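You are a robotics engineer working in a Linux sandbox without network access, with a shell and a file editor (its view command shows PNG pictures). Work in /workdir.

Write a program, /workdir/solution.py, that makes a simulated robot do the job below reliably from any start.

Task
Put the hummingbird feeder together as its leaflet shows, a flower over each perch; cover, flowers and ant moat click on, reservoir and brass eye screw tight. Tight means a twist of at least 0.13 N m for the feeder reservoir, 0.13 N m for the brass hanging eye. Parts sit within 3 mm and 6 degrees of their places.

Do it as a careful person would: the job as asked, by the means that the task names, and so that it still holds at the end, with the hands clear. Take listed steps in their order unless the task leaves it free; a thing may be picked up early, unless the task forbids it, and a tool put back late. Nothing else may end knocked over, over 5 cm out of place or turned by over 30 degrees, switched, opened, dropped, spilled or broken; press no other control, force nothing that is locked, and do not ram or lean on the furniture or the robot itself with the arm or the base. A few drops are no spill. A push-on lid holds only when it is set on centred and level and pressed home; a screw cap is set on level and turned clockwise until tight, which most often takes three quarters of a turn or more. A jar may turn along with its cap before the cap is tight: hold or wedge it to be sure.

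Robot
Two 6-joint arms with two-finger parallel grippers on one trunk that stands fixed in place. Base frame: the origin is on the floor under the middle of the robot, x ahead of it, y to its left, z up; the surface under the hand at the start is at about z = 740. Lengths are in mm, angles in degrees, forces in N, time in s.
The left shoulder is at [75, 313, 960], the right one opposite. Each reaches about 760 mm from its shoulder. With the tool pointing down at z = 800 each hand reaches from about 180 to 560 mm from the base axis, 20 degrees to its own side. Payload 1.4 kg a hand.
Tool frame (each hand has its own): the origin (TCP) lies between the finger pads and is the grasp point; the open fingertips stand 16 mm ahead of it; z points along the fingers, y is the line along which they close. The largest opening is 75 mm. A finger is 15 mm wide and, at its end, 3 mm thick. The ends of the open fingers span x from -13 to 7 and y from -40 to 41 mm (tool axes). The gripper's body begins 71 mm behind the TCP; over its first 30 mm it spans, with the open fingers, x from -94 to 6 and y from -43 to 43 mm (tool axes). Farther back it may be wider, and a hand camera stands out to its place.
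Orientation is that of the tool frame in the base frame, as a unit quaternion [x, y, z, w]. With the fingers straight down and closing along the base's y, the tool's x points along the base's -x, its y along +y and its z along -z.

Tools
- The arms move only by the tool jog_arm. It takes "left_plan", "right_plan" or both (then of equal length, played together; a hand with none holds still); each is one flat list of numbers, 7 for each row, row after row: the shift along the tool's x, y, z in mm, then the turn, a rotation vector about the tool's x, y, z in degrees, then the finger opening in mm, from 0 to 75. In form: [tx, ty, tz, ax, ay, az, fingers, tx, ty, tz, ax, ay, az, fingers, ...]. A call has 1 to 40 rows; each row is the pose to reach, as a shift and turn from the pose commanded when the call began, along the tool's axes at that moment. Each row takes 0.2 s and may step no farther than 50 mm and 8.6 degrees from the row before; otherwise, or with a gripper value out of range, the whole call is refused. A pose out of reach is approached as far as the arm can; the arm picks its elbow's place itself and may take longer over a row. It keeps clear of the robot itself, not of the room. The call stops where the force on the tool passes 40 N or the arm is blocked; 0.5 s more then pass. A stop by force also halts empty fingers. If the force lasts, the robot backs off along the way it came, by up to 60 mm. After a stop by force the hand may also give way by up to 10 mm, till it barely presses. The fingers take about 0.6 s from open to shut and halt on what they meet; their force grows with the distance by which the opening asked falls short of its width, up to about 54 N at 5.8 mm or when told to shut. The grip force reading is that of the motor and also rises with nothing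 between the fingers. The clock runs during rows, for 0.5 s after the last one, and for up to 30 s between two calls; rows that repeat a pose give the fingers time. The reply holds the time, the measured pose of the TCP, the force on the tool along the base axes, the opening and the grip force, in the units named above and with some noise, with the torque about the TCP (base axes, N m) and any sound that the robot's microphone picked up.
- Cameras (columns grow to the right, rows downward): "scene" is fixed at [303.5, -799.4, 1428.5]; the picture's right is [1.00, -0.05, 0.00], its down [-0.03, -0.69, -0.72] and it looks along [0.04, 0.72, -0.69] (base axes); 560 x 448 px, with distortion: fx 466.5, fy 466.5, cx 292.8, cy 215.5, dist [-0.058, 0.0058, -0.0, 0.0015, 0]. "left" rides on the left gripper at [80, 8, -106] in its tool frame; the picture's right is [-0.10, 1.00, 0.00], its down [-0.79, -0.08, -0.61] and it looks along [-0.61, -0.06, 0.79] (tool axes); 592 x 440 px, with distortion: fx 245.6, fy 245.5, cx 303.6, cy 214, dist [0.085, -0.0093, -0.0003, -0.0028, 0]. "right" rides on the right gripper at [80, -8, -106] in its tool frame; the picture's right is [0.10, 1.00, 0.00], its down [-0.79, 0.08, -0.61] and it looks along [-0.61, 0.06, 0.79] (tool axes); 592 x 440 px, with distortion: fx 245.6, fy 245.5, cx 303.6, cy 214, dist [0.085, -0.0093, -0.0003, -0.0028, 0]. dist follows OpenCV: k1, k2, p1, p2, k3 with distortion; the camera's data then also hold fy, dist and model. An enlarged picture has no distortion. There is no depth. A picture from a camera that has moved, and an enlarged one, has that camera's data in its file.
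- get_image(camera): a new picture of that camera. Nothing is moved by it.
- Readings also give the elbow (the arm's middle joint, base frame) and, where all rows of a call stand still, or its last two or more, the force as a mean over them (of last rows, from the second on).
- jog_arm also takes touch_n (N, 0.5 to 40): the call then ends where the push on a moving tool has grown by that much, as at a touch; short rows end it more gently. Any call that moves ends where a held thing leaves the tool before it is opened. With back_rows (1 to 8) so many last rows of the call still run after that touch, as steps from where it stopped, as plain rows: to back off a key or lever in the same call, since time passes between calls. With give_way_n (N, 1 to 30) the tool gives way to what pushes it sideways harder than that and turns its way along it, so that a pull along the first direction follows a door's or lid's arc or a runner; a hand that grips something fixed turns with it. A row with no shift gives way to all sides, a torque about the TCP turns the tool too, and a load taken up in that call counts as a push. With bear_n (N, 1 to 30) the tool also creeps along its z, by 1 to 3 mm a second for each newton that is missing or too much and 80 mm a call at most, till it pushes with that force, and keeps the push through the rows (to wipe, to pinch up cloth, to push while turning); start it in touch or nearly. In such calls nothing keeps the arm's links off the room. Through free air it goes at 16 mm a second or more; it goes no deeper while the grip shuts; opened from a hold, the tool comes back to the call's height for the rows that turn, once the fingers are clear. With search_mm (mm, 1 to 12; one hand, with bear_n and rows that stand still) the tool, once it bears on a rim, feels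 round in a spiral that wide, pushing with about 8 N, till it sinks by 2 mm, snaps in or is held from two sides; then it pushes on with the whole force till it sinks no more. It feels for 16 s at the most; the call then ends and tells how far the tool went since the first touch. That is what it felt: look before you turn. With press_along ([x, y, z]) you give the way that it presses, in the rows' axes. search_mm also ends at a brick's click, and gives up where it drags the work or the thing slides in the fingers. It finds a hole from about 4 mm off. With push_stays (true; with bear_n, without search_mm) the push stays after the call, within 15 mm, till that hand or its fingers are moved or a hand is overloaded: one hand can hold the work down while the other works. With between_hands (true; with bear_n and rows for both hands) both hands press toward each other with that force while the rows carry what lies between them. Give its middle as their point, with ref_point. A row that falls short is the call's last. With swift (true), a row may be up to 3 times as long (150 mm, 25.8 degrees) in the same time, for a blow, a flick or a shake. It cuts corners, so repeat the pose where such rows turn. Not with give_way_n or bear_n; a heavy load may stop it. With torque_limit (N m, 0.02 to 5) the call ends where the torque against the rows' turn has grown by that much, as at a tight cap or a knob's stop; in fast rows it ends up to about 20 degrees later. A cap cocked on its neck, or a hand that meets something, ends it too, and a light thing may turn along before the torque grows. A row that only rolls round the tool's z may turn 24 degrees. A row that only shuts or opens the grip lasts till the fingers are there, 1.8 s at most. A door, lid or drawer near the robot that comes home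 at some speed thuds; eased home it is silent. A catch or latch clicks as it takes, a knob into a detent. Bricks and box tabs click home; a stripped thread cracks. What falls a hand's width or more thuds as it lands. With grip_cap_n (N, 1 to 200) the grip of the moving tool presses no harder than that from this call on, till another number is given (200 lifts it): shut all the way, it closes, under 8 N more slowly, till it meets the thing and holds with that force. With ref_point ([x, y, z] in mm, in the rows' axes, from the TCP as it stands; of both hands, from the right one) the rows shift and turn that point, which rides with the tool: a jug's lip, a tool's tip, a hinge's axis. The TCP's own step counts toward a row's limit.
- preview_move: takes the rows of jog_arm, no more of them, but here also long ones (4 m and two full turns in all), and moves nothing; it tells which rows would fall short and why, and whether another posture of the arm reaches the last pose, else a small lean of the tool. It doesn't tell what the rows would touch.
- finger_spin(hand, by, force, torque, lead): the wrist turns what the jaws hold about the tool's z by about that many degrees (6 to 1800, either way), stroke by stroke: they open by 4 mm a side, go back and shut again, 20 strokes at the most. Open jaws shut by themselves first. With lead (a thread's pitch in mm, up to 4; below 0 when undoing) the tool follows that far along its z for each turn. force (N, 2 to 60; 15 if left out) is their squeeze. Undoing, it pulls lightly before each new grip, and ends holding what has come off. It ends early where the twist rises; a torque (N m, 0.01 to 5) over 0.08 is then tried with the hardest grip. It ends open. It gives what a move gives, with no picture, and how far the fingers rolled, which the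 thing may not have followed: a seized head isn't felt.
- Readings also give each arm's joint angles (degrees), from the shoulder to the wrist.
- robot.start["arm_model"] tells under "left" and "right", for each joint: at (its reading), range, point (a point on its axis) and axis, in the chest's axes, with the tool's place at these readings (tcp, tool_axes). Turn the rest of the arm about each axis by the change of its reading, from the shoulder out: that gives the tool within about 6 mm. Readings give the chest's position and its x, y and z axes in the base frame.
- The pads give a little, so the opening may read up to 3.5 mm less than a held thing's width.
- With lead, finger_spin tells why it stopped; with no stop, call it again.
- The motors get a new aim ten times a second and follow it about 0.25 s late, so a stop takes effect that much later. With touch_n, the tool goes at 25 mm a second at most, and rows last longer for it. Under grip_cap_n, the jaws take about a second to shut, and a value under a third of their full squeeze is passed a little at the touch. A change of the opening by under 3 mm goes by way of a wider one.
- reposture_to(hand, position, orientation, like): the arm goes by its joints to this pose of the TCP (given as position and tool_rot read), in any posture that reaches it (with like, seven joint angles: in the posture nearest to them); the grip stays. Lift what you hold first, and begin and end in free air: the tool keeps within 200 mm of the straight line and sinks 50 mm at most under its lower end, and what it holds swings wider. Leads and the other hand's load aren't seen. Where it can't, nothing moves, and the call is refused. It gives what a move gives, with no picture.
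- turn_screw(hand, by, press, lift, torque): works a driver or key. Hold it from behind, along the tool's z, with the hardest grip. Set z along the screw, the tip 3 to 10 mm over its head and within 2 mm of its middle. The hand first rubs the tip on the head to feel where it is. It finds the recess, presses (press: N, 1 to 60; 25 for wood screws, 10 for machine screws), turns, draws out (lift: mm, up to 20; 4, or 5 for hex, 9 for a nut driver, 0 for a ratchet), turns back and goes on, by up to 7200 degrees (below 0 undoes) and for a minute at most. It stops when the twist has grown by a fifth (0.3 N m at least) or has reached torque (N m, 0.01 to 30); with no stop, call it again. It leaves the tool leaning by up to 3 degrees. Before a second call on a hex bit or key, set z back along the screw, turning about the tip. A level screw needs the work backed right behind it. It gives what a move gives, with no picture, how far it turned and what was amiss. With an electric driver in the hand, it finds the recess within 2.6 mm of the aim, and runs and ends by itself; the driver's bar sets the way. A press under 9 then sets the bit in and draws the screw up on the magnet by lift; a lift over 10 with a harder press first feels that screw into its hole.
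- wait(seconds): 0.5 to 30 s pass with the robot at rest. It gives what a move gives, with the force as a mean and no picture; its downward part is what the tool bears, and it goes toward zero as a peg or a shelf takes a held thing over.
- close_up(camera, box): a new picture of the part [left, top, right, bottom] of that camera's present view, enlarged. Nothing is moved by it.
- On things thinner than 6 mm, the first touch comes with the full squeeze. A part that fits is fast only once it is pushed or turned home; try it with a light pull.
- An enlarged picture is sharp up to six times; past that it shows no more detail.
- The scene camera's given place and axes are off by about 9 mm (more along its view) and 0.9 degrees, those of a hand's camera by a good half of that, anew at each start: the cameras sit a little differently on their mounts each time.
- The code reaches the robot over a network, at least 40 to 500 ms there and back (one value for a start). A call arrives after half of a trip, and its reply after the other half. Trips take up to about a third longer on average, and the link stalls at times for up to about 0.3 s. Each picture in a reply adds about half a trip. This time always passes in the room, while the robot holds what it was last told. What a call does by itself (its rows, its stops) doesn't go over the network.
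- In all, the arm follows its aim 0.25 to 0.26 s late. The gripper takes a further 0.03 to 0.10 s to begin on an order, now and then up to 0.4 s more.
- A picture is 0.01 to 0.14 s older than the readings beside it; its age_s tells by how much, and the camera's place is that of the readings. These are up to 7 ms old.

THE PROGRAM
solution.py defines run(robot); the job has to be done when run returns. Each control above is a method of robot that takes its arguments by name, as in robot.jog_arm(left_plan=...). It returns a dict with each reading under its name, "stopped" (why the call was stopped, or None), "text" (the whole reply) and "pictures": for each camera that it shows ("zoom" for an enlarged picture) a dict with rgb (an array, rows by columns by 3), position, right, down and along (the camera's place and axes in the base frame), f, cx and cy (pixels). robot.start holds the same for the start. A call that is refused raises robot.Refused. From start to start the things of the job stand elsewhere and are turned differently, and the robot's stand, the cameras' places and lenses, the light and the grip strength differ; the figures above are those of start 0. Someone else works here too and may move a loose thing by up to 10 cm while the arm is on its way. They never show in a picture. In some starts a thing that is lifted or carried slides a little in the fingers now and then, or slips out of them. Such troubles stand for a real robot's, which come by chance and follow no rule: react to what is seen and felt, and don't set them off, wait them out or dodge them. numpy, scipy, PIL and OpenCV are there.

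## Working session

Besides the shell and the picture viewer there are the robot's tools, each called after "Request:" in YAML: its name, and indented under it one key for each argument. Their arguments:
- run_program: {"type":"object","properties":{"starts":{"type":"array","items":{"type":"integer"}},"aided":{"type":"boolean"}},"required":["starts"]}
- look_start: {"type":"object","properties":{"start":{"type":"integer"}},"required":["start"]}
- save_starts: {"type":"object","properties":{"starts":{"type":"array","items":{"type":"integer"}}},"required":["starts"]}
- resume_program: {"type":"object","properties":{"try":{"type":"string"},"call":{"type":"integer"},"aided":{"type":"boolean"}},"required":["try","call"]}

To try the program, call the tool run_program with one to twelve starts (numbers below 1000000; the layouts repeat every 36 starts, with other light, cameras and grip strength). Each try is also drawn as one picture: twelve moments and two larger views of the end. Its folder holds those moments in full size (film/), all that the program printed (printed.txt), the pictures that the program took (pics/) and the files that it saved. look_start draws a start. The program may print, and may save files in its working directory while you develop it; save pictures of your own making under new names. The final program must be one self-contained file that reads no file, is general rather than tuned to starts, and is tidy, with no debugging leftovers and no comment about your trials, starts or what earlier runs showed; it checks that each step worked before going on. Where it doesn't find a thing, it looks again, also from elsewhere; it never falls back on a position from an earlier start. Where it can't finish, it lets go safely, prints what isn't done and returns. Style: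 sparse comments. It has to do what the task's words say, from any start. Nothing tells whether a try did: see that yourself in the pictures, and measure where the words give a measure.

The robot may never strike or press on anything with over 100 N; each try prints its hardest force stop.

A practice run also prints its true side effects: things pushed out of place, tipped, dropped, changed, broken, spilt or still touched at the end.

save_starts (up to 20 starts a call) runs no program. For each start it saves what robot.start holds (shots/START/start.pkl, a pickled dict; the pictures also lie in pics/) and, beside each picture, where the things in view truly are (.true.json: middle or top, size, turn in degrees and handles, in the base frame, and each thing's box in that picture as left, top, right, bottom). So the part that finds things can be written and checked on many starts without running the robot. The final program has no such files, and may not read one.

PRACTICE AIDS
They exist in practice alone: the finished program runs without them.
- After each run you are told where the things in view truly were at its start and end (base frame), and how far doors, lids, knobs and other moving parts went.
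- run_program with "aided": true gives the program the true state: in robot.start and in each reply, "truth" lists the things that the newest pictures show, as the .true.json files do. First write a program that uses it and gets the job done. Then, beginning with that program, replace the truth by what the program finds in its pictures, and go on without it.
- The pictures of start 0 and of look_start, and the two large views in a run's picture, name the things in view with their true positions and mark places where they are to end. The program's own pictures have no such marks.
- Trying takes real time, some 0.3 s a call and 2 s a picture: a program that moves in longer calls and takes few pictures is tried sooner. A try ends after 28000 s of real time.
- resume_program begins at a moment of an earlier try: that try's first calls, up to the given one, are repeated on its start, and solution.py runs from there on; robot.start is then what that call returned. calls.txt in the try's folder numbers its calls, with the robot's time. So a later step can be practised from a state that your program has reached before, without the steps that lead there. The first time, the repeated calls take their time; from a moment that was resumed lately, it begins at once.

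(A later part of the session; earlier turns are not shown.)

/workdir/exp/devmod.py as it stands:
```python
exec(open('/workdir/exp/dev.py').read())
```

```bash
cd /workdir; cat src/i_plan.py
```

```text
# ---------------------------------------------------------------- room and reach

# The balls (x, y, z, radius) of the hand that come nearest to the robot's trunk.
CORNERS = np.array([(89, 0, -119, 31)] + [(x, y, -78, 23) for x in (-5, -89) for y in (-36, 36)])


@functools.lru_cache(None)
def hand_balls(width):
    """Balls (x, y, z, radius) that fill the hand, in the tool's frame."""
    balls = []
    for z in (15.5, 12, 6, 0, -7, -14, -23, -32, -42, -52):
        back = np.interp(-z, (-16, -13, 14, 38, 62), (-6.4, -9.5, -32, -58, -100))
        thick = np.interp(-z, (-16, 14, 38, 62), (1.7, 6.5, 17, 27))
        spare = np.interp(-z, (-6, 14, 52), (0.3, 1.5, 5))
        xs = np.linspace(back, 4.5 if z > 14 else 7, int((7 - back) / (6 + spare * 2)) + 2)
        balls += [(x, side * (width / 2 + y), z, spare) for x in xs for y in (2 * spare, thick) for side in (-1, 1)]
    reach = max(32, width / 2 + 16)
    balls += [(x, y, -78, 23) for x in range(-5, -95, -21) for y in np.linspace(-reach, reach, 5)]
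    balls += [(-44, 0, z, 44) for z in range(-115, -200, -27)] + [(-105, 0, -180, 58)]
    balls += [(x, 0, -122, 15) for x in range(0, 70, 16)] + [(89, 0, -119, 31)]
    return np.array(balls)


def carried(poses, points):
    """Points of one frame at each of its poses."""
    return points @ poses[..., :3, :3].swapaxes(-1, -2) + poses[..., None, :3, 3]


def clearances(points, radii, things):
    """How far each ball keeps from the table and from things; more than 30 mm is not told apart."""
    radii = np.broadcast_to(radii, points.shape[:-1])
    least = np.minimum(points[..., 2] - radii - TABLE, 30)
    low, high = (points - radii[..., None]).min((0, 1)), (points + radii[..., None]).max((0, 1))
    for thing in things:
        at, extent = thing.T[:3, 3], EXTENTS[thing.kind] + 30
        if ((at > low - extent) & (at < high + extent)).all():
            near = norm(points - at, axis=-1) < extent + radii
            least[near] = np.minimum(least[near], thing.distance(points[near]) - radii[near])
    return least


def room(poses, width, things):
    balls = hand_balls(round(width))
    return clearances(carried(np.array(poses), balls[:, :3]), balls[:, 3], things).min()


def tightness(spare, least=0.8):
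    return 3 * np.exp(-spare / 2) + 8 * max(0.8 - spare, 0) if spare > least else np.inf


def backed(T, by):
    return T @ pose(p=(0, 0, -by))


def nearness(poses, T):
    return np.exp(-np.sum(((poses - T) / (0.55, 0.55, 0.55, 30)) ** 2, (1, 2)))


def strain(arm, T):
    """What it costs an arm to work at poses T; infinite where it can't."""
    cost = np.full(T.shape[:-2], np.inf)
    fair = (T[..., 2, 2] < np.where(T[..., 2, 3] > TABLE + 190, 0.25, -0.3)) & (norm(T[..., :3, 3] - arm.shoulder, axis=-1) < 790)
    T = T[fair]
    (q, spare), lean = arm.angles(T), np.degrees(np.arccos(np.minimum(-T[:, 2, 2], 1)))
    near = (T[:, 0, 3] < 350) & (spare > 4)
    corners = carried(forward(arm.hand, q[near])[0], CORNERS[:, :3]) - UP * TABLE
    spare[near] *= (SOLIDS["robot"][0].distance(corners) > CORNERS[:, 3]).all(1)
    effort = (lean / 22) ** 2 + 2 * (lean / 48) ** 4 + np.clip(-arm.side * T[:, 1, 3] - 60, 0, None) / 40
    effort += np.clip(58 - q[:, 2], 0, None) ** 2 / 200
    effort += sum(5 * nearness(T, failure) for failure in arm.failures)
    cost[fair] = np.where(spare > 4, effort + 3 * np.exp(np.minimum(4 - spare, 0) / 7), np.inf)
    return cost


def working_strain(arm, T, lift):
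    """The strain at poses T and on the way down to them."""
    cost = strain(arm, T)
    fair = np.isfinite(cost)
    cost[fair] = np.maximum(cost[fair], np.maximum(strain(arm, raised(T[fair], lift)), strain(arm, backed(T[fair], lift))))
    return cost


def easiest(options, width, things, need):
    """Of (cost, arm, poses) options, the cheapest arm and poses at which the hand has the room it needs."""
    for cost, arm, poses in sorted(options, key=lambda option: option[0]):
        if np.isfinite(cost) and room(poses, width, things) > need:
            return arm, poses
    raise Stuck("no hand can get there")


def viewpoint(arms, point, distance, things, turn=0.0):
    """An arm and a pose from which it sees a point above its fingers, turned about as wished round its line of sight."""
    ways, options = list(itertools.product((1, 1.35), range(-30, 61, 10), range(-120, 121, 30))), []
    for arm in arms:
        poses = np.array([pose(rot_z(heading(point - arm.shoulder)) @ rot_y(-lean) @ rot_z(yaw) @ DOWN, point)
                          @ pose(p=-arm.eye[:3, 3] - far * distance * rot_y(-16)[:, 2]) for far, lean, yaw in ways])
        options += [(cost + ((yaw - turn) / 35) ** 2 + 15 * (far - 1) + (lean < 0), arm, [T])
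                    for cost, T, (far, lean, yaw) in zip(strain(arm, poses), poses, ways)]
    arm, (T,) = easiest(options, 75, things, 25)
    return arm, T


def above(arm, T, height):
    """The pose raised by as much of a height as the arm can reach."""
    poses = np.array([raised(T, by) for by in np.linspace(height, 0, 9)])
    return poses[np.argmax(arm.angles(poses)[1] > 3)]


def way_out(arm, T, width, things):
    """A pose in free air to which the hand has a straight way from T."""
    def worth(step):
        way = np.array([shifted(T, step * share) for share in (0.2, 0.4, 0.6, 0.8, 1)])
        if arm.angles(way)[1].min() < 2.5:
            return -np.inf
        return 3 * min(room(way, width, things), here - 0.5, 3) + min(room(way[-1:], width, things), 12)

    here, steps = room([T], width, things), [-T[:3, 2] * 55, UP * 55, -T[:3, 2] * 35, UP * 35]
    steps += [UP * rise + unit(T[:3, 0] * (1, 1, 0)) * level for level, rise in ((45, 30), (-45, 30), (70, 8), (-70, 8))]
    return shifted(T, max(steps + [np.zeros(3)], key=worth))


def lifted(arm, q, step):
    """Joint angles with the tool moved upward by a step, drawn in or tipped back as far as that takes."""
    T = arm.tool(q)
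    inward = unit((arm.shoulder - T[:3, 3]) * (1, 1, 0))
    higher, spare = arm.angles(np.array([shifted(T, step + inward * back) for back in range(0, 120, 15)]))
    return higher[np.argmax(spare > 4)] if spare.max() > 4 else q - np.eye(6)[1] * step[2] / 6


def route(arm, goal, things):
    """Joint angles to pass on the way to a goal so that nothing is touched, the goal included.

    A swinging arm strays from its path, so the room that it is to keep grows with the distance from both ends.
    """
    balls = hand_balls(round(max(arm.opening, arm.width)))
    for thing in things:
        if thing.root is arm.load:
            shell = apply(inv(arm.T) @ thing.T, thing.shape.shell[::len(thing.shape.shell) // 50 + 1])
            balls = np.vstack([balls, np.pad(shell, ((0, 0), (0, 1)))])
    things, radii = [thing for thing in things if thing.root is not arm.load], np.r_[balls[:, 3], [52] * 4]

    def centres(q):
        T, _, places = forward(arm.hand, q + arm.errors[:6])
        shares = np.linspace(0, 1, 4)[:, None]
        forearm = apply(arm.stand, places[:, 2:3] * shares + places[:, 3:4] * (1 - shares))
        return np.concatenate([carried(arm.stand @ T, balls[:, :3]), forearm], 1)

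    def vias(q, points):
        nearest = min(things, key=lambda thing: (thing.distance(points) - radii).min())
        away = unit((points.mean(0) - nearest.T[:3, 3]) * (1, 1, 0))
        return [(0, q)] + [(100 + rise + aside, lifted(arm, q, UP * rise + away * aside))
                           for rise, aside in ((45, 0), (100, 0), (170, 0), (260, 0), (45, 50), (130, 70))]

    @functools.lru_cache(None)
    def leg(i, j):
        """What the lack of room between two stops costs, and the least room there."""
        a, b = stops[i][1], stops[j][1]
        points = centres(np.linspace(a, b, int(np.abs(b - a)[:4].max() / 2.5 + np.abs(b - a).max() / 10) + 2))
        need = np.minimum((at_ends[:, None] - 3 + norm(points - ends[:, None], axis=-1) / 5).min(0), 35)
        spare = clearances(points, radii + 5, things) + 5
        return np.sum(np.maximum(need - spare, 0).max(1) ** 2 + 200 * np.maximum(-spare.min(1), 0)), spare.min()

    ends = centres(np.array([arm.q, goal]))
    at_ends = clearances(ends, radii, things)
    stops, best = vias(arm.q, ends[0]) + vias(goal, ends[1]), (np.inf, 0, [])
    for toll, i, j in sorted((stops[i][0] + stops[j][0], i, j) for i in range(7) for j in range(7, 14)):
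        if toll < best[0]:
            way = list(dict.fromkeys((0, i, j, 7)))
            costs, spares = zip(*map(leg, way, way[1:]))
            best = min(best, (toll + sum(costs), min(spares), way[1:]))
    DEV.route(arm, best, at_ends.min())  # dev
    if best[1] < min(at_ends.min(), 0) - 3:
        arm.failures.append(arm.tool(goal))
        raise Blocked("the %s arm has no free way" % arm.hand)
    return [stops[k][1] for k in best[2]]


# ---------------------------------------------------------------- grasps

# Where the pads meet a part, its width there, the depths in the fingers, a cost, and the least and the most lean.
Hold = collections.namedtuple("Hold", "frame width depths cost leans", defaults=(0, (0, 120)))
Grasp = collections.namedtuple("Grasp", "T lean width depth cost proper", defaults=(None,))
Plan = collections.namedtuple("Plan", "cost arm grasp opening goal")
# What a grasp costs that is only good for moving a part, and what it costs to set a part down on its way.
ROUGH, DETOUR = 2.5, 9.0


@functools.lru_cache(None)
def grasps(kind):
    """All ways to hold a kind of part, as the tool's pose in the part's frame."""
    around, ends, slight, full = range(0, 360, 15), (0, 180), (0, 50), (0, 170)
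    holds = {
        "base": [Hold(pose(rot_z(a)) @ pose(rot_z(b), (0, 57.4, 21)) @ pose(p=(-6, 0, 0)), 3.2, (6,), 0, slight)
                 for a in around for b in ends],
        "cover": [Hold(pose(rot_z(a), (0, 0, 25)), 42, (7, 11), 0, slight) for a in around],
        "perch": [Hold(pose(rot_z(a), (x, 0, 7)), 14, (12, 15), (x - 3) ** 2 / 25, full) for a in ends for x in (2.5, 5, 7.5)]
                 + [Hold(pose(rot_z(a + 90), (0, y, 10.5)), 14, (13, 16), ROUGH, full) for a in ends for y in (-3, 3)]
                 + [Hold(pose(rot_z(a + 90), (15.5, 0, 6)), 45, (10, 13), ROUGH, full) for a in ends]
                 + [Hold(pose(rot_x(-9 * y) @ rot_z(a), (35, y, 5.8)), 6, (12,), 2 * ROUGH, (0, 60))
                    for a in around[::3] for y in (-10, 10)],
        "flower": [Hold(pose(rot_z(a), (0, 0, 20)), 27, (8, 11)) for a in around]
                  + [Hold(pose(rot_z(a) @ DOWN, (0, 0, 3)), 9, (13.5,), ROUGH) for a in around[::2]],
        "gasket": [Hold(pose(rot_z(a), (0, 0, 4)), 29, (14, 15), 0, slight) for a in around],
        "reservoir": [Hold(pose(rot_z(a), (0, 0, 95)), 56, (0,)) for a in around],
        "moat": [Hold(pose(rot_z(a), (0, 0, 32)), 53, (2, 8)) for a in around]
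                + [Hold(pose(rot_z(a) @ DOWN, (0, 0, 6)), 32, (12,), ROUGH) for a in around[::2]],
        "eye": [Hold(pose(rot_z(a), (0, 0, 26)), 28.3 if a % 180 else 4.7, (9, 5)) for a in around[::6]]
               + [Hold(pose(rot_z(a + 90), (0, 0, 26)), 28.3, (14,), 1.4, (60, 120)) for a in ends]
               + [Hold(pose(rot_z(a + 90), (0, 0, 2)), 17.7, (13,), ROUGH, (60, 120)) for a in ends],
    }[kind]
    found, alone = [], [Thing(kind, pose(p=(0, 0, 2 * TABLE)))]
    for (frame, width, depths, cost, (least, most)), lean in itertools.product(holds, range(-170, 171, 10)):
        for k, depth in enumerate(depths * (least <= abs(lean) <= most)):
            T = frame @ pose(DOWN @ rot_y(lean)) @ pose(p=(-np.interp(lean, (-30, 0, 30), (1.5, -1, -3)), 0, -depth))
            if room([alone[0].T @ T], min(width + 10, 75), alone) > 0.8:
                found.append(Grasp(T, lean, width, depth, cost + 0.7 * k))
    return found


def blindness(kind, grasp):
    """What it costs that the camera sees a part's seat at a low angle, or a perch's from across the cover."""
    camera = apply(grasp.T, (80, 0, -106)) - UP * grasp.T[2, 3] / 2
    return (max(angle_between(camera, UP) - (38 if kind == "perch" and camera[0] < 0 else 48), 0) / 8) ** 2


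def grasps_of(thing, things):
    """A base is held by the topmost large part on it."""
    tops = [part for kind in ("cover", "reservoir", "moat") for part in things if part.kind == kind and part.root is thing]
    top = (tops or [thing])[-1]
    return grasps(top.kind) if top is thing else [grasp._replace(T=inv(thing.T) @ top.T @ grasp.T) for grasp in grasps(top.kind)]


def off_table(poses, options):
    """Whether the hand keeps off the table, for each grasp and each pose of the part."""
    lowest = np.zeros((len(options), len(poses)))
    for i, grasp in enumerate(options):
        balls = hand_balls(round(grasp.width + 9))
        lowest[i] = (poses[:, 2] @ grasp.T @ np.c_[balls[:, :3], np.ones(len(balls))].T - balls[:, 3]).min(1)
    return lowest > TABLE + 0.8


def holding_strain(arm, poses, options, lift, fair=True):
    """The strain for each grasp and each pose of the part."""
    i, j = np.nonzero(np.broadcast_to(fair, (len(options), len(poses))))
    cost = np.full((len(options), len(poses)), np.inf)
    cost[i, j] = working_strain(arm, poses[j] @ np.array([grasp.T for grasp in options])[i], lift)
    return cost


def take_room(thing, grasp, things):
    """The room that the hand has to take a part, and the opening for it."""
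    way = [backed(thing.T @ grasp.T, by) for by in (0, 15, 35, 55)]
    best = (-np.inf, 0)
    for extra in (22, 14, 9):
        opening = min(grasp.width + extra, 75)
        best = max(best, (min(room(way, opening, things), extra / 3), opening))
        if best[0] > 2.5:
            break
    return best


def place_room(goal, grasp, things):
    there = goal @ grasp.T
    return room([there, raised(there, 14), backed(there, 25)], min(grasp.width + 6, 75), things)


def skewed_grasps(arms, thing, things):
    """For a part that is hard to get at: the easiest grasps that are turned from proper ones as far as the pads allow."""
    proper, options = grasps_of(thing, things), []
    for turn in itertools.product(range(-20, 21, 10), (0, 5), range(-30, 31, 15)):
        R = rot(turn)
        for grasp in proper:
            aside, _, deeper = np.abs(R[1]) * grasp.width / 2
            if aside < 4 and deeper <= max(14.5 - grasp.depth, 0.5) and any(turn):
                options.append(grasp._replace(T=grasp.T @ pose(R, (UP - R[:, 2]) * grasp.depth), proper=grasp,
                                              cost=grasp.cost + ROUGH + norm(turn) / 8))
    fair = off_table(thing.T[None], options)
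    costs = np.min([holding_strain(arm, thing.T[None], options, 55, fair)[:, 0] for arm in arms], 0)
    costs += [grasp.cost for grasp in options]
    ranked = sorted((costs[i] + tightness(take_room(thing, options[i], things)[0], -3.5), i)
                    for i in np.argsort(costs)[:1500] if np.isfinite(costs[i]))
    return [options[i] for cost, i in ranked[:40] if np.isfinite(cost)]


def choose(arms, thing, options, goals, things, extra=None, limit=np.inf):
    """The cheapest plan to take a part straight to a goal, or None. Goals that cost extra are places on the table."""
    weight, ranked = 1.5 if extra is None else 0.5, []
    if extra is None:
        options = [grasp for grasp in options if grasp.cost < ROUGH]
        extra = np.array([[blindness(thing.kind, grasp)] for grasp in options])
    others = [other for other in things if other.root is not thing]
    fair = off_table(thing.T[None], options)
    for arm in arms:
        take = holding_strain(arm, thing.T[None], options, 55, fair)[:, 0] + [grasp.cost for grasp in options]
        total = take[:, None] + weight * holding_strain(arm, goals, options, 25, take[:, None] < limit) + extra
        ranked += [(total[i, j], arm, i, j) for i in np.flatnonzero(take < limit) for j in np.argsort(total[i])[:6]]
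    takes, best = functools.lru_cache(None)(lambda i: take_room(thing, options[i], things)), None
    for cost, arm, i, j in sorted(ranked, key=lambda entry: entry[0])[:1500]:
        if cost >= limit:
            break
        spare, opening = takes(i)
        cost += tightness(spare, -3.5)
        if cost < limit:
            cost += tightness(place_room(goals[j], options[i], others))
        if cost < limit:
            best, limit = Plan(cost, arm, options[i], opening, goals[j]), cost
    return best


def best_goal(arm, goals, things, extra=0.0, need=-0.5):
    """The goal to which an arm best takes its load as it is now held, or None."""
    grasp = Grasp(inv(arm.load.pose), 0, arm.width + 1, 0, 0)
    others = [other for other in things if other.root is not arm.load]
    costs = holding_strain(arm, goals, [grasp], 25)[0] + extra
    ranked = [(costs[j] + 3 * np.exp(-spare / 2), j) for j in np.argsort(costs)[:40] if np.isfinite(costs[j])
              for spare in [place_room(goals[j], grasp, others)] if spare > need]
    if not ranked: DEV.say("no goal", np.sort(costs)[:3], [round(place_room(goals[j], grasp, others), 1) for j in np.argsort(costs)[:3]])  # dev
    return goals[min(ranked)[1]] if ranked else None


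def stopovers(thing, spots, every_rest=False):
    """Poses in which a part may be let go on the table, and for each the index of the one that it then falls into."""
    rests = RESTS[thing.kind][:None if every_rest else 1]
    topples = [(rest, k) for rest, k in TOPPLES.get(thing.kind, ()) if k < len(rests)]
    rests += [levelled(thing.T)[:3, :3].T @ thing.T[:3, :3]] * bool(thing.T[2, 2] < 0.85)
    ways, places = list(zip(rests, itertools.count())) + topples, list(itertools.product(spots, range(0, 360, 30)))
    poses = [shifted(resting(thing.kind, rest, yaw), (*spot, 0)) for rest, _ in ways for spot, yaw in places]
    return np.reshape(poses, (-1, 4, 4)), np.array([k * len(places) + i for _, k in ways for i in range(len(places))], int)


def remaining_costs(arms, thing, stops, falls, goals, things):
    """What it would still cost to bring a part from each stop to a goal, by way of other stops if need be."""
    options, finishes, eases = grasps_of(thing, things), [], []
    others = [other for other in things if other.root is not thing]
    fair = off_table(stops, options)
    for arm in arms:
        costs = 1.5 * holding_strain(arm, goals, options, 25)
        costs += [[blindness(thing.kind, grasp)] for grasp in options]
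        finishes.append([row.min() + tightness(place_room(goals[row.argmin()], grasp, others))
                         if row.min() < 150 and grasp.cost < ROUGH else np.inf for row, grasp in zip(costs, options)])
        eases.append(holding_strain(arm, stops, options, 55, fair) + [[grasp.cost] for grasp in options])
    ease = np.vstack(eases)
    direct, value = ease + np.concatenate(finishes)[:, None], np.full(len(stops), np.inf)
    for k in np.unique(falls):
        there = Thing(thing.kind, stops[k])
        for i in np.argsort(direct[:, k])[:4]:
            if direct[i, k] + 0.3 < value[k]:
                spare = take_room(there, options[i % len(options)], others + [there])[0]
                value[k] = min(value[k], direct[i, k] + tightness(spare))
    value = value[falls]
    for _ in range(2):
        value = np.minimum(value, (ease + (0.5 * ease + value).min(1, keepdims=True, initial=np.inf) + DETOUR).min(0)[falls])
    return value + DETOUR


# ---------------------------------------------------------------- places on the table

def table_grid(table, xs, ys, margin):
    grid = np.array([(x, y, TABLE) for x in xs for y in ys], float)
    return grid[table.margin(grid) > margin]


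def footroom(grid, thing):
    """How far points of the table are from a thing that stands on it."""
    return np.min([thing.distance(grid + UP * z) for z in (4, 12, 22, 40)], 0)


def free_spots(table, thing, things, taboo=()):
    """Some places, spread over the table, where a part can lie with room around it."""
    radius = norm((thing.shape.shell - thing.shape.middle)[:, :2], axis=1).max()
    grid = table_grid(table, range(230, 561, 15), range(-500, 501, 15), radius + 30)
    gaps = [footroom(grid, other) for other in things if other.root is not thing and other.kind != "robot"]
    gaps += [norm(grid - at[:3, 3], axis=1) - 125 for at in taboo]
    spare, spots = np.min(gaps, 0) - radius, set()
    for anchor in ((350, 0), (330, 130), (330, -130), (460, 60), (460, -60), (350, 300), (350, -300), thing.middle[:2]):
        cost = norm(grid[:, :2] - anchor, axis=1) + 6 * np.clip(55 - spare, 0, None) + np.where(spare > 18, 0, np.inf)
        if np.isfinite(cost.min(initial=np.inf)):
            spots.add(tuple(grid[np.argmin(cost), :2]))
    return sorted(spots)


def remoteness(arm, points):
    """What it costs an arm that things lie at these points, up to what it costs to have them handed over."""
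    return np.clip((norm(np.reshape(points, (-1, 3)) - arm.shoulder, axis=1) - 640) / 12, 0, DETOUR)


def screwing_costs(arms, poses, parts):
    """What it costs to fit these parts and turn the threaded ones with the feeder at these poses."""
    costs = []
    for arm in arms:
        r = norm((poses[:, :3, 3] - arm.shoulder)[:, :2], axis=1)
        fetching = remoteness(arm, [part.middle for part in parts]).sum()
        costs.append(np.where((r > 250) & (r < 412) & (poses[:, 0, 3] > 285), ((r - 340) / 45) ** 2 + fetching, np.inf))
    return np.min(costs, 0) + np.clip(315 - poses[:, 0, 3], 0, 30) / 6


def trimming_costs(arms, poses, parts, seats):
    """What it costs to fit these parts, the perches on these seats, with the base at these poses."""
    base, options = Thing("base", pose(p=(0, 0, TABLE))), {}
    feeder = [base, Thing("cover", base.T @ SEATS["cover"][1][0])]
    for grasp in itertools.compress(grasps("perch"), off_table(resting_poses("perch")[:1], grasps("perch"))):
        if grasp.cost < ROUGH and place_room(base.T @ SEATS["perch"][1][0], grasp, feeder) > 1.5:
            options[grasp.lean, grasp.T[1, 1] > 0] = grasp
    goals = (poses[:, None] @ np.reshape(seats, (-1, 4, 4))).reshape(-1, 4, 4)
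    perches = [part.middle for part in parts if part.kind == "perch"]
    blind = np.array([[blindness("perch", grasp)] for grasp in options.values()])
    total = np.min([(1.5 * holding_strain(arm, goals, list(options.values()), 25) + blind).min(0).clip(0, 2 * DETOUR)
                    + remoteness(arm, perches).sum() / max(len(perches), 1) for arm in arms], 0)
    total = total.reshape(len(poses), len(seats)).sum(1)
    for part in parts:
        if part.kind != "perch":
            total += np.min([2 * remoteness(arm, poses[:, :3, 3] - 60 * UP) + remoteness(arm, part.middle) for arm in arms], 0)
    return total


def work_places(table, base, things, yaws):
    """The base's own pose, then others on the table; for each, what its crowding costs and the parts in its way."""
    grid = table_grid(table, range(290, 541, 25), range(-400, 401, 25), 88)
    others = [thing for thing in things if thing.root is not base and thing.kind != "robot"]
    gaps = np.array([footroom(grid, thing) for thing in others])
    movable = np.array([thing.kind in SHAPES for thing in others])[:, None]
    blocking = gaps < np.where(movable, 112, 100)
    crowding = np.where(blocking, np.where(movable, DETOUR + 3, np.inf), 3 * np.exp(np.minimum(112 - gaps, 12) / 14))
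    places = [(base.T, 0.0, [])]
    for k in np.flatnonzero(crowding.sum(0) < 3 * DETOUR):
        cost = DETOUR + crowding[:, k].sum() + norm(grid[k] - base.T[:3, 3]) / 200
        places += [(pose(rot_z(yaw), grid[k]), cost, list(itertools.compress(others, blocking[:, k]))) for yaw in yaws]
    return places
```

```bash
cd /workdir; cat src/c_parts.py; ls runs | tail -14; python3 exp/moved.py 049_58 perch reservoir | head -70
```

```text
# ---------------------------------------------------------------- the parts

QUARTERS = [pose(rot_z(a)) for a in (0, 90, 180, 270)]


def square(x, half, z):
    return [(x - half, -half, z), (x + half, -half, z), (x + half, half, z), (x - half, half, z)]


SHAPES = {
    "base": Shape("red", [lathe([(0, 0), (59, 0), (59, 28), (55.8, 28)] + arc(53.8, 5, 2, 0, -90) + [(0, 3)], 72)]
                  + [placed(box((57.5, 79.5), (-10.5, 10.5), (0, 16.5)), T) for T in QUARTERS],
                  [apply(T, square(69, 4.5, 16.5)) for T in QUARTERS]),
    "cover": Shape("red", [lathe([(7.9, 0), (55, 0), (55, 7.2), (59.5, 7.2), (59.5, 10.3), (57, 12.5), (21, 12.5),
                                  (21, 33), (15.4, 33), (15.4, 14.9), (7.9, 14.9), (7.9, 0)], 72)],
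                   [apply(T, circle(5, 12.5, 41, 20)) for T in QUARTERS]),
    "perch": Shape("green", [box((-6.9, 6.9), (-6.9, 6.9), (0, 13.8), 1.4), box((-4.05, 4.05), (-4.05, 4.05), (-11.5, 2), 0.8),
                             box((0, 35), (-2.85, 2.85), (3, 8.7), 1.2),
                             placed(lathe(arc(0, -12, 3, -90, 0) + arc(0, 12, 3, 0, 90), 12), pose(rot_x(90), (35, 0, 5.8)))],
                   creases=False),
    "flower": Shape("yellow", [lathe([(0, 0), (3.5, 0), (4.5, 1), (4.5, 9), (9, 9), (10.5, 12.5, 0.4), (11.3, 15.3, 2),
                                      (13, 20.9, 1.6), (12.9, 21, 1.6), (2, 16.9), (0, 16.9)], 48, 6)],
                    [circle(2, 17.2, n=12)]),
    "gasket": Shape("black", [lathe([(8, 0), (14.5, 0), (14.5, 5.6), (8, 5.6), (8, 0)])]),
    "reservoir": Shape("clear", [lathe([(0, 0), (14.2, 0), (14.2, 19.3), (27.7, 39.2)] + arc(22.1, 109.1, 5.6, 0, 90)
                                       + [(8, 114.7), (8, 124), (0, 124)])],
                       [circle(28, z, n=48) for z in (53.8, 73.5, 93.3)]),
    "moat": Shape("red", [lathe([(0, 0), (16, 0), (16, 12), (23.1, 12), (26.5, 34), (23.4, 34), (20.5, 14), (7, 14),
                                 (7, 34), (3, 34), (3, 41), (2, 42), (0, 42)])]),
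    "eye": Shape("brass", [lathe([(0, 0), (8.85, 0), (8.85, 10), (4, 13), (0, 13)], 32),
                           placed(lathe(arc(11.8, 0, 2.35, -180, 180, 11), 32), pose(rot_x(90), (0, 0, 26)))]),
}


def fingers(width, length=5):
    """The two fingers in the tool's frame."""
    levels = ((16, 3.9, -6.4, 0, 0, 1.5, 1.7), (12.9, 7, -9.8, 0, 0, 1.8, 2), (-14.1, 7.3, -32, 0.2, 0.6, 6.4, 6.5),
              (-37.7, 7.4, -57.9, 2.5, 3.5, 16, 18), (-62, 7.4, -100, 3, 3.5, 27, 27))
    V = np.array([(x, width / 2 + y, z) for z, front, back, a, b, c, d in levels[:length]
                  for x, y in ((front, a), (front, c), (back, d), (back, b))])
    F = [(0, 1, 2), (0, 2, 3)]
    for k, i in itertools.product(range(0, len(V) - 4, 4), range(4)):
        j = (i + 1) % 4
        F += [(k + i, k + 4 + j, k + j), (k + i, k + 4 + i, k + 4 + j)]
    F = np.array(F)
    return Shape("dark", [(V, F), (V * (1, -1, 1), F[:, ::-1])], creases=False)


PALM = Shape("dark", [box((-100, 9), (-62, 62), (-100, -60))])


class Tube:
    def __init__(self, outer, low, high, inner=None):
        self.radii = (-outer if inner is None else inner, outer)
        self.span = np.array([self.radii, (low, high)], float)

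    def distance(self, p):
        return distance_to_span(np.stack([np.hypot(p[..., 0], p[..., 1]), p[..., 2]], -1), self.span)


class Block:
    def __init__(self, xs, ys, zs, R=np.eye(3)):
        self.span, self.R = np.array([xs, ys, zs], float), R

    def distance(self, p):
        return distance_to_span(p @ self.R, self.span)


def distance_to_span(p, span):
    d = np.maximum(span[:, 0] - p, p - span[:, 1])
    return norm(np.maximum(d, 0), axis=-1) + np.minimum(d.max(-1), 0)


SOLIDS = {
    "base": [Tube(59, 0, 28, 55.8), Tube(59, 0, 3)]
            + [Block((57, 79.5), (-10.5, 10.5), (0, 16.5), T[:3, :3]) for T in QUARTERS],
    "cover": [Tube(59.5, 0, 12.5), Tube(21, 0, 33, 15.4)],
    "perch": [Block((-7, 7), (-7, 7), (0, 14)), Block((-4, 4), (-4, 4), (-12, 0)),
              Block((0, 35), (-3, 3), (3, 9)), Block((32, 38), (-15, 15), (3, 9))],
    "flower": [Tube(4.5, 0, 9), Tube(11, 9, 15), Tube(14, 15, 21)],
    "gasket": [Tube(14.5, 0, 5.6)],
    "reservoir": [Tube(14.2, 0, 20), Tube(21, 20, 30), Tube(28, 30, 115), Tube(8, 115, 124)],
    "moat": [Tube(16, 0, 12), Tube(26.5, 12, 34), Tube(3, 34, 42)],
    "eye": [Tube(9, 0, 12), Block((-10, 10), (-2.4, 2.4), (12, 17)), Block((-14.2, 14.2), (-2.4, 2.4), (17, 40.2))],
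    "board": [Block((-125, 125), (-75, 75), (0, 14)), Block((-123, 123), (-61, 61), (0, 19))],
    "stand": [Tube(36, 0, 17)],
    "robot": [Block((-300, 156), (-432, 432), (76, 138))]
             + [Block((-20, 150), (y - 80, y + 80), (100, 300)) for y in (-300, 300)],
    "leaflet": [Block((-4, 200), (-212, 212), (0, 330), rot_y(36))],
}
EXTENTS = {kind: max(norm(np.abs(solid.span).max(1)) for solid in solids) for kind, solids in SOLIDS.items()}
COUNTS = {"base": 1, "cover": 1, "perch": 4, "flower": 4, "gasket": 1, "reservoir": 1, "moat": 1, "eye": 1}
# The turn about its own axis after which a part looks the same; 0 for any turn.
SYMMETRY = {"base": 90, "cover": 90, "perch": 360, "flower": 60, "gasket": 0, "reservoir": 0, "moat": 0, "eye": 180}
ORDER = ("cover", "perch", "flower", "gasket", "reservoir", "moat", "eye")
# The steps in which a part may be turned on its seat.
TURN_STEPS = {"cover": 90, "perch": 360, "flower": 20, "gasket": 15, "reservoir": 15, "moat": 15, "eye": 10}
# Screwing tends to drag the cover clockwise, so it goes on turned this far the other way.
COVER_LEAD = 1.5
# What each part goes on, and where.
SEATS = {
    "cover": ("base", [pose(rot_z(COVER_LEAD), (0, 0, 21.2))]),
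    "perch": ("base", [T @ pose(p=(69, 0, 16.5)) for T in QUARTERS]),
    "flower": ("cover", [T @ pose(p=(41, 0, 3.3)) for T in QUARTERS]),
    "gasket": ("cover", [pose(p=(0, 0, 14))]),
    "reservoir": ("cover", [pose(p=(0, 0, 20))]),
    "moat": ("reservoir", [pose(p=(0, 0, 115))]),
    "eye": ("moat", [pose(p=(0, 0, 34))]),
}
# How far above its seat a part meets the rim of its hole.
ENTRY = {"cover": 6.8, "perch": 11.5, "flower": 9, "gasket": 19, "reservoir": 13, "moat": 9, "eye": 8}


def nearest_turn(kind, T, like):
    """Of the poses in which a part looks as it does at T, the one nearest to another."""
    R = T[:3, :3].T @ like[:3, :3]
    turn = np.degrees(np.arctan2(R[1, 0] - R[0, 1], R[0, 0] + R[1, 1]))
    return T @ pose(rot_z(turn - (wrap(turn, SYMMETRY[kind]) if SYMMETRY[kind] else 0)))


048_start30
048_start31
049_start26
049_start29
049_start31
049_start57
049_start58
049_start66
049_start72
049_start85
049_start86
049_start87
049_start89
049_start90Traceback (most recent call last):
  File "/workdir/exp/moved.py", line 5, in <module>
    for name,k,r in load_log('/workdir/runs/'+run):
                    ~~~~~~~~^^^^^^^^^^^^^^^^^^^^^^
  File "<string>", line 68, in load_log
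FileNotFoundError: [Errno 2] No such file or directory: '/workdir/runs/049_58/log.pkl'
```

```bash
cd /workdir; cat src/g_world.py; cat tmp/w49.py; cat exp/rv.py; cat exp/show.py
```

```text
# ---------------------------------------------------------------- what is where

class Thing:
    """A part or an obstacle. Once fitted, it has a parent and a place on it."""

    def __init__(self, kind, T):
        self.kind, self.pose, self.shape = kind, T, SHAPES.get(kind)
        self.parent = self.hand = self.stay = None
        self.examined = self.firm = self.pressed = False
        self.sources, self.bias = [], np.eye(4)
        self.looks = self.misses = self.turned = 0

    @property
    def T(self):
        carrier = self.hand or self.parent
        return self.pose if carrier is None else carrier.T @ self.pose

    @property
    def root(self):
        return self.parent.root if self.parent else self

    @property
    def middle(self):
        return apply(self.T, self.shape.middle)

    @property
    def foot(self):
        return apply(self.T, (0, 0, self.shape.shell[:, 2].min()))

    def put(self, T, parent=None, hand=None):
        carrier = hand or parent
        self.parent, self.hand = parent, hand
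        self.pose = T if carrier is None else inv(carrier.T) @ T

    def distance(self, points):
        local = apply(inv(self.T), points)
        return np.min([solid.distance(local) for solid in SOLIDS[self.kind]], 0)


class Stay:
    """A part standing level at one place, with the sightings of it there. Only the base shows its turn well."""

    def __init__(self, kind, T):
        self.kind, self.T, self.sightings = kind, T, []

    def add(self, view, found):
        turn = heading(self.T[:, 0]) - heading(found.T[:, 0])
        T = found.T @ pose(rot_z(turn - wrap(turn, 90) * (self.kind == "base")))
        floor = np.diag([0.4, 0.4, 0.4, 0.2, 0.2, 0.2 if self.kind == "base" else 99]) ** 2
        info = inv(inv(found.info + 1e-6 * np.eye(6)) + floor)
        self.sightings.append((view.arm, view.bent, inv(view.T) @ T, info))


def calibrate(arms, stays, rounds=3):
    """Finds the arms' errors that make all sightings agree with each other and with the table."""
    size = 18 * len(arms)
    for _ in range(rounds):
        H = np.diag(np.tile(ERROR_SPREAD, len(arms)) ** -2.0)
        g = -H @ np.concatenate([arm.errors for arm in arms])
        eliminated = []
        for stay in stays:
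            own = np.diag([1e-6, 1e-6, 6, 100, 100, 1e-4])
            pull = own @ np.r_[0, 0, TABLE - stay.T[2, 3], gap(stay.T, levelled(stay.T))[3:]]
            cross = np.zeros((6, size))
            for arm, bent, seen, info in stay.sightings:
                tool, axes, places = forward(arm.hand, bent + arm.errors[:6])
                stand = arm.stand
                camera = stand @ tool @ arm.eye
                miss, at, R = gap(stay.T, camera @ seen), stay.T[:3, 3], tool[:3, :3]
                slope, k = np.zeros((6, size)), 18 * arms.index(arm)
                slope[:, k:k + 18] = np.hstack([leverage(axes, apply(stand, places), at), np.vstack([R, 0 * R]),
                                                leverage(R.T, camera[:3, 3], at), np.eye(6)[:, :3],
                                                leverage(np.eye(3), arm.shoulder, at)])
                W = info / np.sqrt(1 + miss @ info @ miss / 12)
                H += slope.T @ W @ slope
                g -= slope.T @ W @ miss
                own, pull, cross = own + W, pull + W @ miss, cross + W @ slope
            free, tied = np.linalg.solve(own, pull), np.linalg.solve(own, cross)
            H -= cross.T @ tied
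            g += cross.T @ free
            eliminated.append((free, tied))
        step = np.linalg.solve(H, g)
        for k, arm in enumerate(arms):
            arm.errors = arm.errors + step[18 * k:18 * k + 18]
        for stay, (free, tied) in zip(stays, eliminated):
            stay.T = nudged(stay.T, free + tied @ step)


def colour_balance(view):
    """Gains that give the table its usual colour."""
    grid = np.array(list(itertools.product(range(330, 620, 10), range(-450, 450, 10), [TABLE])), float)
    pixels = view.project(grid[apply(inv(view.T), grid)[:, 2] > 20])
    rgb = view.sample(pixels[view.inside(pixels)][None])[0]
    rgb = rgb[rgb[:, 1] >= np.percentile(rgb[:, 1], 60)]
    return TABLE_COLOUR / np.median(rgb / rgb[:, 1:2], 0)


def find_mount(arm):
    """Finds where the camera sits by the outline of the fingers at three openings."""
    views, shapes = [], []
    for opening in (40, 0, 75):
        arm.grip(opening)
        view = arm.picture([150, 130, 450, 355])
        view.T, view.screens = arm.given_mount, []
        views.append(view)
        shapes.append(fingers(max(arm.width, 0), 4))
    best = max((fit(views, shapes, pose(p=(x, y, 0)), 8, (8, 8, 8, 0.3, 0.3, 0.3), 9)
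                for x in (-5, 5) for y in (-5, 5)), key=lambda found: found.score)
    DEV.say("mount", arm.hand, gap(np.eye(4), best.T), round(best.score, 2))  # dev
    arm.mount = inv(best.T) @ arm.given_mount
    return best.score


Job.patience=10
_fit=Job.fit_part
def fit_part(self,kind):
    if kind=='eye' and 'truth' in self.robot.start and not hasattr(DEV,'laid') and self.loose('eye'):
        DEV.laid=True; eye=self.loose('eye')[0]
        if eye.middle[0]<520:
            DEV.say('TEST lay the eye down')
            goals=np.array([shifted(resting('eye',rot_x(a),yaw),(*s,3)) for a in (52,-52) for yaw in range(0,360,30) for s in free_spots(self.table,eye,self.things,[self.base.T])])
            self.set_down(*self.fetch(eye,goals))
    return _fit(self,kind)
Job.fit_part=fit_part
@guarded
def run(robot): Job(robot).assemble()
import sys; sys.path.insert(0,'/workdir/exp')
from devmod import *
def views_of(run,calls,cell):
    V=load_views(run); notes={k['call']:k for name,tag,k in load_log('/workdir/runs/'+run) if name=='note' and tag=='view'}
    out=[]
    for n in calls:
        k=notes[n]; arm=[a for a in cell.arms if a.hand==k['hand']][0]
        v=view_of(V[n],arm.balance); v.T=k['T']; eye=inv(k['tool'])@k['T']
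        v.hand=[(fingers(max(k['width'],0)),inv(eye)),(PALM,inv(eye))]; v.unhide(); v.arm=arm; v.bent=k['bent']; v.call=n; v.truth=V[n][2].get('truth',[]); v.tool=k['tool']; out.append(v)
    return out
def state(run,n):
    fs=sorted(int(re.findall(r'state_(\d+)',f)[0]) for f in glob.glob('/workdir/runs/%s/state_*.pkl'%run))
    return DEV.load(None,'%s/state_%d.pkl'%(run,max([k for k in fs if k<=n],default=fs[0])))
def sheet(ims,cols=4,w=400,f='/workdir/tmp/m.png'):
    ims=[cv2.resize(i,(w,w*3//4),interpolation=cv2.INTER_AREA) for i in ims]; ims+=[0*ims[0]]*(-len(ims)%cols)
    cv2.imwrite(f,np.vstack([np.hstack(ims[i:i+cols]) for i in range(0,len(ims),cols)]))
import sys,re
# show.py run from to [pattern-to-drop]
d=sys.argv[1]; a=int(sys.argv[2]); b=int(sys.argv[3]); drop=sys.argv[4] if len(sys.argv)>4 else 'guess|found|fit locate|mount|errors'
for l in open('/workdir/runs/%s/say.txt'%d):
    m=re.match(r'\[(\d+) ',l)
    if m and a<=int(m.group(1))<=b and not re.search(drop,l):
        l=re.sub(r'^\[(\d+) \d+s \d+c\]',r'\1',l.rstrip()); l=l.replace('np.float64','').replace('array','').replace('score ','').replace('shown ','')
        l=re.sub(r'(?<=\d\.\d)\d(?=[^\[]*\])','',l); l=re.sub(r' +',' ',l).replace('[ ','[').replace(' ]',']')
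        print(l[:200])
```

```bash
cd /workdir; cat exp/moved.py; python3 exp/moved.py 049_start58 perch reservoir | head -60; grep TROUBLE runs/049_start58/say.txt | cut -c1-150
```

```text
import sys; sys.path.insert(0,'/workdir/exp')
from devmod import *
# moved.py RUN kind...: when single things of these kinds changed
run=sys.argv[1]; ks=sys.argv[2:]; n=0; last={}
for name,k,r in load_log('/workdir/runs/'+run):
    if name=='note': continue
    n+=1
    if not r.get('pictures'): continue
    for t in r.get('truth',[]):
        kd=NAMES[t['name']]
        if kd in ks:
            v=np.r_[t['centre'],t.get('tilt',0) or 0]
            old=last.setdefault(kd,[])
            near=[o for o in old if norm(o[0]-v)<3.5]
            if near: near[0][1]=n
            else: print(n,kd,v,t['yaw'],'(before: seen at %s)'%(old[-1][1] if old else '-')); old.append([v,n])
6 perch [599.  88. 747.  23.] -146.0 (before: seen at -)
6 perch [465. -34. 751. 171.] -84.0 (before: seen at 6)
6 perch [608. -76. 747.  23.] 77.0 (before: seen at 6)
6 perch [ 286. -216.  747.   23.] 121.0 (before: seen at 6)
6 reservoir [416. 552. 802.   0.] -88.0 (before: seen at -)
141 perch [461. -36. 751. 171.] -78.0 (before: seen at 132)
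156 perch [458. -36. 789. 170.] -78.0 (before: seen at 153)
160 perch [ 306. -366.  789.  172.] -120.0 (before: seen at 156)
169 perch [ 306. -372.  751.  171.] -119.0 (before: seen at 160)
184 perch [ 305. -372.  796.  171.] -120.0 (before: seen at 181)
187 perch [ 309. -371.  791.  171.] 119.0 (before: seen at 184)
196 perch [ 308. -362.  751.  171.] 124.0 (before: seen at 187)
209 perch [ 309. -362.  796.  170.] 123.0 (before: seen at 206)
238 perch [543.  -3. 792. 172.] 90.0 (before: seen at 235)
247 perch [547.  -5. 751. 171.] 82.0 (before: seen at 238)
261 perch [545.  -4. 789. 171.] 82.0 (before: seen at 258)
266 perch [306. 295. 789. 171.] -120.0 (before: seen at 261)
275 perch [305. 286. 751. 171.] -121.0 (before: seen at 266)
290 perch [309. 286. 797. 170.] -120.0 (before: seen at 287)
293 perch [344. 304. 791. 173.] 119.0 (before: seen at 290)
303 perch [336. 310. 751. 171.] 116.0 (before: seen at 293)
353 perch [599.  88. 782.  23.] -146.0 (before: seen at 350)
357 perch [331. 100. 796.   0.] -169.0 (before: seen at 353)
362 perch [335.  95. 773.   1.] -167.0 (before: seen at 358)
373 perch [337.  94. 770.   1.] -168.0 (before: seen at 362)
380 perch [340.  92. 775.   2.] -168.0 (before: seen at 373)
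393 perch [335.  95. 758.   1.] -168.0 (before: seen at 386)
433 perch [598. -77. 782.  25.] 78.0 (before: seen at 433)
436 perch [555.  -9. 768.  28.] 113.0 (before: seen at 433)
447 perch [566.  -8. 747.  23.] 115.0 (before: seen at 436)
462 perch [563.  -7. 781.  23.] 115.0 (before: seen at 459)
466 perch [399. 199. 797.   1.] 101.0 (before: seen at 462)
470 perch [402. 193. 774.   0.] 102.0 (before: seen at 467)
477 perch [399. 195. 758.   1.] 102.0 (before: seen at 470)
483 perch [334.  92. 757.   4.] -166.0 (before: seen at 478)
483 perch [396. 194. 757.   4.] 104.0 (before: seen at 483)
501 perch [ 287. -216.  793.   23.] 121.0 (before: seen at 501)
506 perch [ 303. -225.  784.    1.] -91.0 (before: seen at 501)
515 perch [ 305. -229.  747.   23.] -90.0 (before: seen at 506)
531 perch [ 301. -228.  792.   22.] -93.0 (before: seen at 528)
534 perch [430.  32. 803.   1.] -76.0 (before: seen at 531)
538 perch [437.  28. 775.   1.] -76.0 (before: seen at 535)
547 perch [436.  29. 758.   2.] -75.0 (before: seen at 538)
573 perch [339. 310. 796. 170.] 116.0 (before: seen at 570)
576 perch [344. 310. 791. 172.] -120.0 (before: seen at 573)
585 perch [334. 297. 751. 171.] -120.0 (before: seen at 576)
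599 perch [336. 295. 796. 170.] -121.0 (before: seen at 596)
602 perch [320. 288. 793. 176.] 119.0 (before: seen at 599)
612 perch [309. 295. 751. 171.] 117.0 (before: seen at 602)
627 perch [311. 297. 798. 171.] 116.0 (before: seen at 624)
630 perch [494. 123. 809. 167.] 13.0 (before: seen at 627)
634 perch [497. 133. 780. 168.] 14.0 (before: seen at 631)
643 perch [498. 131. 775. 168.] 15.0 (before: seen at 634)
748 perch [408. 322. 787. 169.] 61.0 (before: seen at 736)
758 perch [413. 324. 751. 171.] 60.0 (before: seen at 748)
809 perch [414. 324. 794. 170.] 60.0 (before: seen at 806)
813 perch [300. -58. 777. 175.] -91.0 (before: seen at 809)
823 perch [310. -69. 751. 171.] -90.0 (before: seen at 813)
837 perch [309. -70. 794. 173.] -92.0 (before: seen at 834)
841 perch [305. -74. 786. 171.] 120.0 (before: seen at 837)
[298 460s 61c] TROUBLE the perch could not be taken fetch:155 < fit_part:166 < fit_part:15 < step:385 < assemble:424
[743 1106s 106c] TROUBLE the perch did not find its hole enter:128 < fit_part:170 < fit_part:15 < step:385 < assemble:424
[1062 1585s 161c] TROUBLE the perch did not find its hole enter:128 < fit_part:170 < fit_part:15 < step:385 < assemble:424
[1420 2108s 209c] TROUBLE the perch did not find its hole enter:128 < fit_part:170 < fit_part:15 < step:385 < assemble:424
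[1754 2582s 249c] TROUBLE the perch did not find its hole enter:128 < fit_part:170 < fit_part:15 < step:385 < assemble:424
[1946 2850s 274c] TROUBLE the perch is not on its seat check_fit:201 < fit_part:187 < fit_part:15 < step:385 < assemble:424
[2134 3146s 323c] TROUBLE the perch could not be taken fetch:155 < fit_part:166 < fit_part:15 < step:385 < assemble:424
[2347 3433s 344c] TROUBLE the perch is not on its seat check_fit:201 < fit_part:187 < fit_part:15 < step:385 < assemble:424
[2539 3704s 366c] TROUBLE the perch could not be taken fetch:155 < fit_part:166 < fit_part:15 < step:385 < assemble:424
[2745 4016s 406c] TROUBLE the perch could not be taken fetch:155 < fit_part:166 < fit_part:15 < step:385 < assemble:424
```

```bash
cd /workdir; sed -n 1,120p src/h_find.py
```

```text
# ---------------------------------------------------------------- finding things

# How each part may lie on the table, and how it may be propped up: then with the height of its origin.
RESTS = {
    "base": [np.eye(3)],
    "cover": [np.eye(3)],
    "perch": [rot_y(23), rot_y(-8) @ rot_x(180), rot_y(-90), rot_x(90) @ rot_z(12), rot_x(-90) @ rot_z(-12)],
    "flower": [np.eye(3), rot_x(180), rot_y(60), rot_y(60) @ rot_z(30)],
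    "gasket": [np.eye(3)],
    "reservoir": [np.eye(3), rot_y(90)],
    "moat": [np.eye(3), rot_y(62), rot_y(80), rot_y(162)],
    "eye": [np.eye(3), rot_x(104), rot_x(-104)],
}
# How a part may be let go so that it falls into one of those rests.
TOPPLES = {"perch": [(rot_x(roll) @ rot_y(pitch), 0) for roll in (-18, 0, 18) for pitch in (0, 23) if roll or not pitch],
           "flower": [(rot_y(112), 2)], "moat": [(rot_y(105), 2)], "eye": [(rot_x(24), 0), (rot_x(-24), 0)]}
PROPPED = {"perch": [(np.eye(3), 13.0), (rot_y(43), 22.5)], "flower": [(np.eye(3), 6.5)]}
MAP_STEP = 4.0
MAP = np.stack(np.meshgrid(np.arange(80, 1000, MAP_STEP), np.arange(-780, 780, MAP_STEP), TABLE, indexing="ij"), -1)[:, :, 0]


def resting(kind, rest, yaw, height=None):
    """The pose of a part that lies with its middle over the origin."""
    shape, R = SHAPES[kind], rot_z(yaw) @ rest
    return pose(R, np.r_[-(R @ shape.middle)[:2], TABLE + (height or -(shape.shell @ rest[2]).min())])


@functools.lru_cache(None)
def resting_poses(kind):
    poses = []
    for rest, height in [(rest, None) for rest in RESTS[kind]] + PROPPED.get(kind, []):
        period = SYMMETRY[kind] if abs(rest[2, 2]) > 0.999 else 360
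        poses += [resting(kind, rest, yaw, height) for yaw in range(0, max(period, 1), 15 if SYMMETRY[kind] >= 90 else 20)]
    return np.array(poses)


@functools.lru_cache(None)
def surface_points(shape, n=4000):
    """Points spread evenly over a shape's surface."""
    A, B, C = shape.V[shape.F].transpose(1, 0, 2)
    area = np.cumsum(norm(np.cross(B - A, C - A), axis=1))
    k = np.searchsorted(area, (np.arange(n) + 0.5) / n * area[-1])
    u, v = np.sqrt(np.arange(n) * 0.754878 % 1)[:, None], (np.arange(n) * 0.569840 % 1)[:, None]
    return (A[k] * (1 - u) + B[k] * u * (1 - v) + C[k] * u * v).astype(np.float32)


def around(view, share):
    return np.ones((2 * int(view.f * share / 2) + 1,) * 2)


def blobs(view, colour, valid):
    """Masks of the patches of one colour."""
    green = view.rgb[..., 1]
    mask = (likeness(view.rgb, colour) > 0.5) & valid
    if colour == "black":
        mask &= green < 0.5 * cv2.morphologyEx(green, cv2.MORPH_CLOSE, around(view, 0.15))
    if colour in ("yellow", "brass"):
        purity = cv2.blur(strength(view.rgb, colour), (3, 3))
        mask &= purity > 0.5 * cv2.dilate(purity, around(view, 0.15))
    if colour == "brass":
        mask &= cv2.morphologyEx(purity, cv2.MORPH_TOPHAT, around(view, 0.15)) > 0.15
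        ridges = cv2.morphologyEx(strength(view.rgb, colour), cv2.MORPH_TOPHAT, np.ones((6, 6)))
        wires = valid & (ridges > np.maximum(0.4 * cv2.dilate(ridges, None), 0.08))
        mask = ndimage.binary_propagation(mask, np.ones((3, 3)), mask | wires)
    mask = np.uint8(mask)
    if colour == "clear":
        mask = cv2.morphologyEx(mask & ~view.glare, cv2.MORPH_CLOSE, around(view, 0.025))
        mask = cv2.morphologyEx(mask, cv2.MORPH_OPEN, around(view, 0.025))
    count, labels, stats, _ = cv2.connectedComponentsWithStats(mask)
    return [labels == k for k in range(1, count) if stats[k, cv2.CC_STAT_AREA] > (view.f / 55) ** 2]


def shade(view, blob):
    """Whether a patch of either colour is rather brass or yellow."""
    red, green = view.rgb[..., 0], view.rgb[..., 1]
    beside = np.median(green[cv2.dilate(np.uint8(blob), around(view, 0.06)) > blob])
    blob = blob & (likeness(view.rgb, "brass") > 0.5)
    brassy = 2.5 * np.log(np.median(red[blob] / green[blob])) - np.median(green[blob]) / beside > 0.1
    return "brass" if brassy else "yellow"


def match_blob(view, blob, valid, shape, poses, cells=36):
    """Poses of a shape, shifted along the table, by how well their silhouettes cover a blob, as (overlap, pose)."""
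    camera, pixels = view.T[:3, 3], np.argwhere(blob)[:, ::-1]
    ray = unit(view.rays(pixels[::len(pixels) // 200 + 1]).mean(0))
    middles = poses[:, :3, :3] @ shape.middle + poses[:, :3, 3]
    far = (np.median(middles[:, 2]) - camera[2]) / min(ray[2], -0.01)
    R, cell = swing(UP, ray), 2.7 * shape.radius / cells
    area = len(pixels) * (far * (ray @ view.T[:3, 2]) ** 1.5 / view.f / cell) ** 2
    if ray[2] > -0.3 or not 0.04 < area / cells ** 2 < 0.75:
        return []
    grid = (np.stack(np.mgrid[:cells, :cells], -1) - (cells - 1) / 2) * cell
    seen, valid = (layer > 0.5 for layer in view.lookup(camera + far * ray + grid @ R.T[:2], blob, valid))
    beyond = max(area - 1.2 * seen.sum(), 0)
    points, matches = surface_points(shape) - np.float32(shape.middle), []
    for T, middle in zip(poses, middles):
        P = points @ np.float32(T[:3, :3].T @ R)
        flat = P[:, :2] * (0.975 * far / cell / ((middle[2] - camera[2]) / ray[2] + P[:, 2:]))
        shift, step = np.zeros(2), np.zeros(2)
        for _ in range(2 if valid.all() else 4):
            shift = shift - step
            whole = np.zeros((cells, cells), bool)
            whole[tuple(np.clip(flat + np.float32(shift + cells / 2), 0, cells - 1).astype(int).T)] = True
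            drawn = whole & valid
            step = grid[drawn].sum(0) / cell / max(drawn.sum(), 1)
        through = far * ray + R[:, :2] @ (shift - step) * cell
        overlap = (drawn & seen).sum() / ((drawn | seen).sum() + beyond) * (drawn.sum() / whole.sum()) ** 0.4
        matches.append((overlap, shifted(T, camera + through * (middle[2] - camera[2]) / through[2] - middle)))
    return sorted(matches, key=lambda match: -match[0])


def unhidden(view, things, colour=None):
    """The pixels of a view that show neither the hand, the leaflet's print, a held part nor the feeder.

    With a colour, only those parts count that could be taken for it.
    """
    hidden = np.zeros(view.size[::-1], np.uint8)
    for thing in things:
        if thing.hand or thing.parent or thing.kind == "base" and thing.examined:
            P = apply(inv(view.T) @ thing.T, thing.shape.shell)
```

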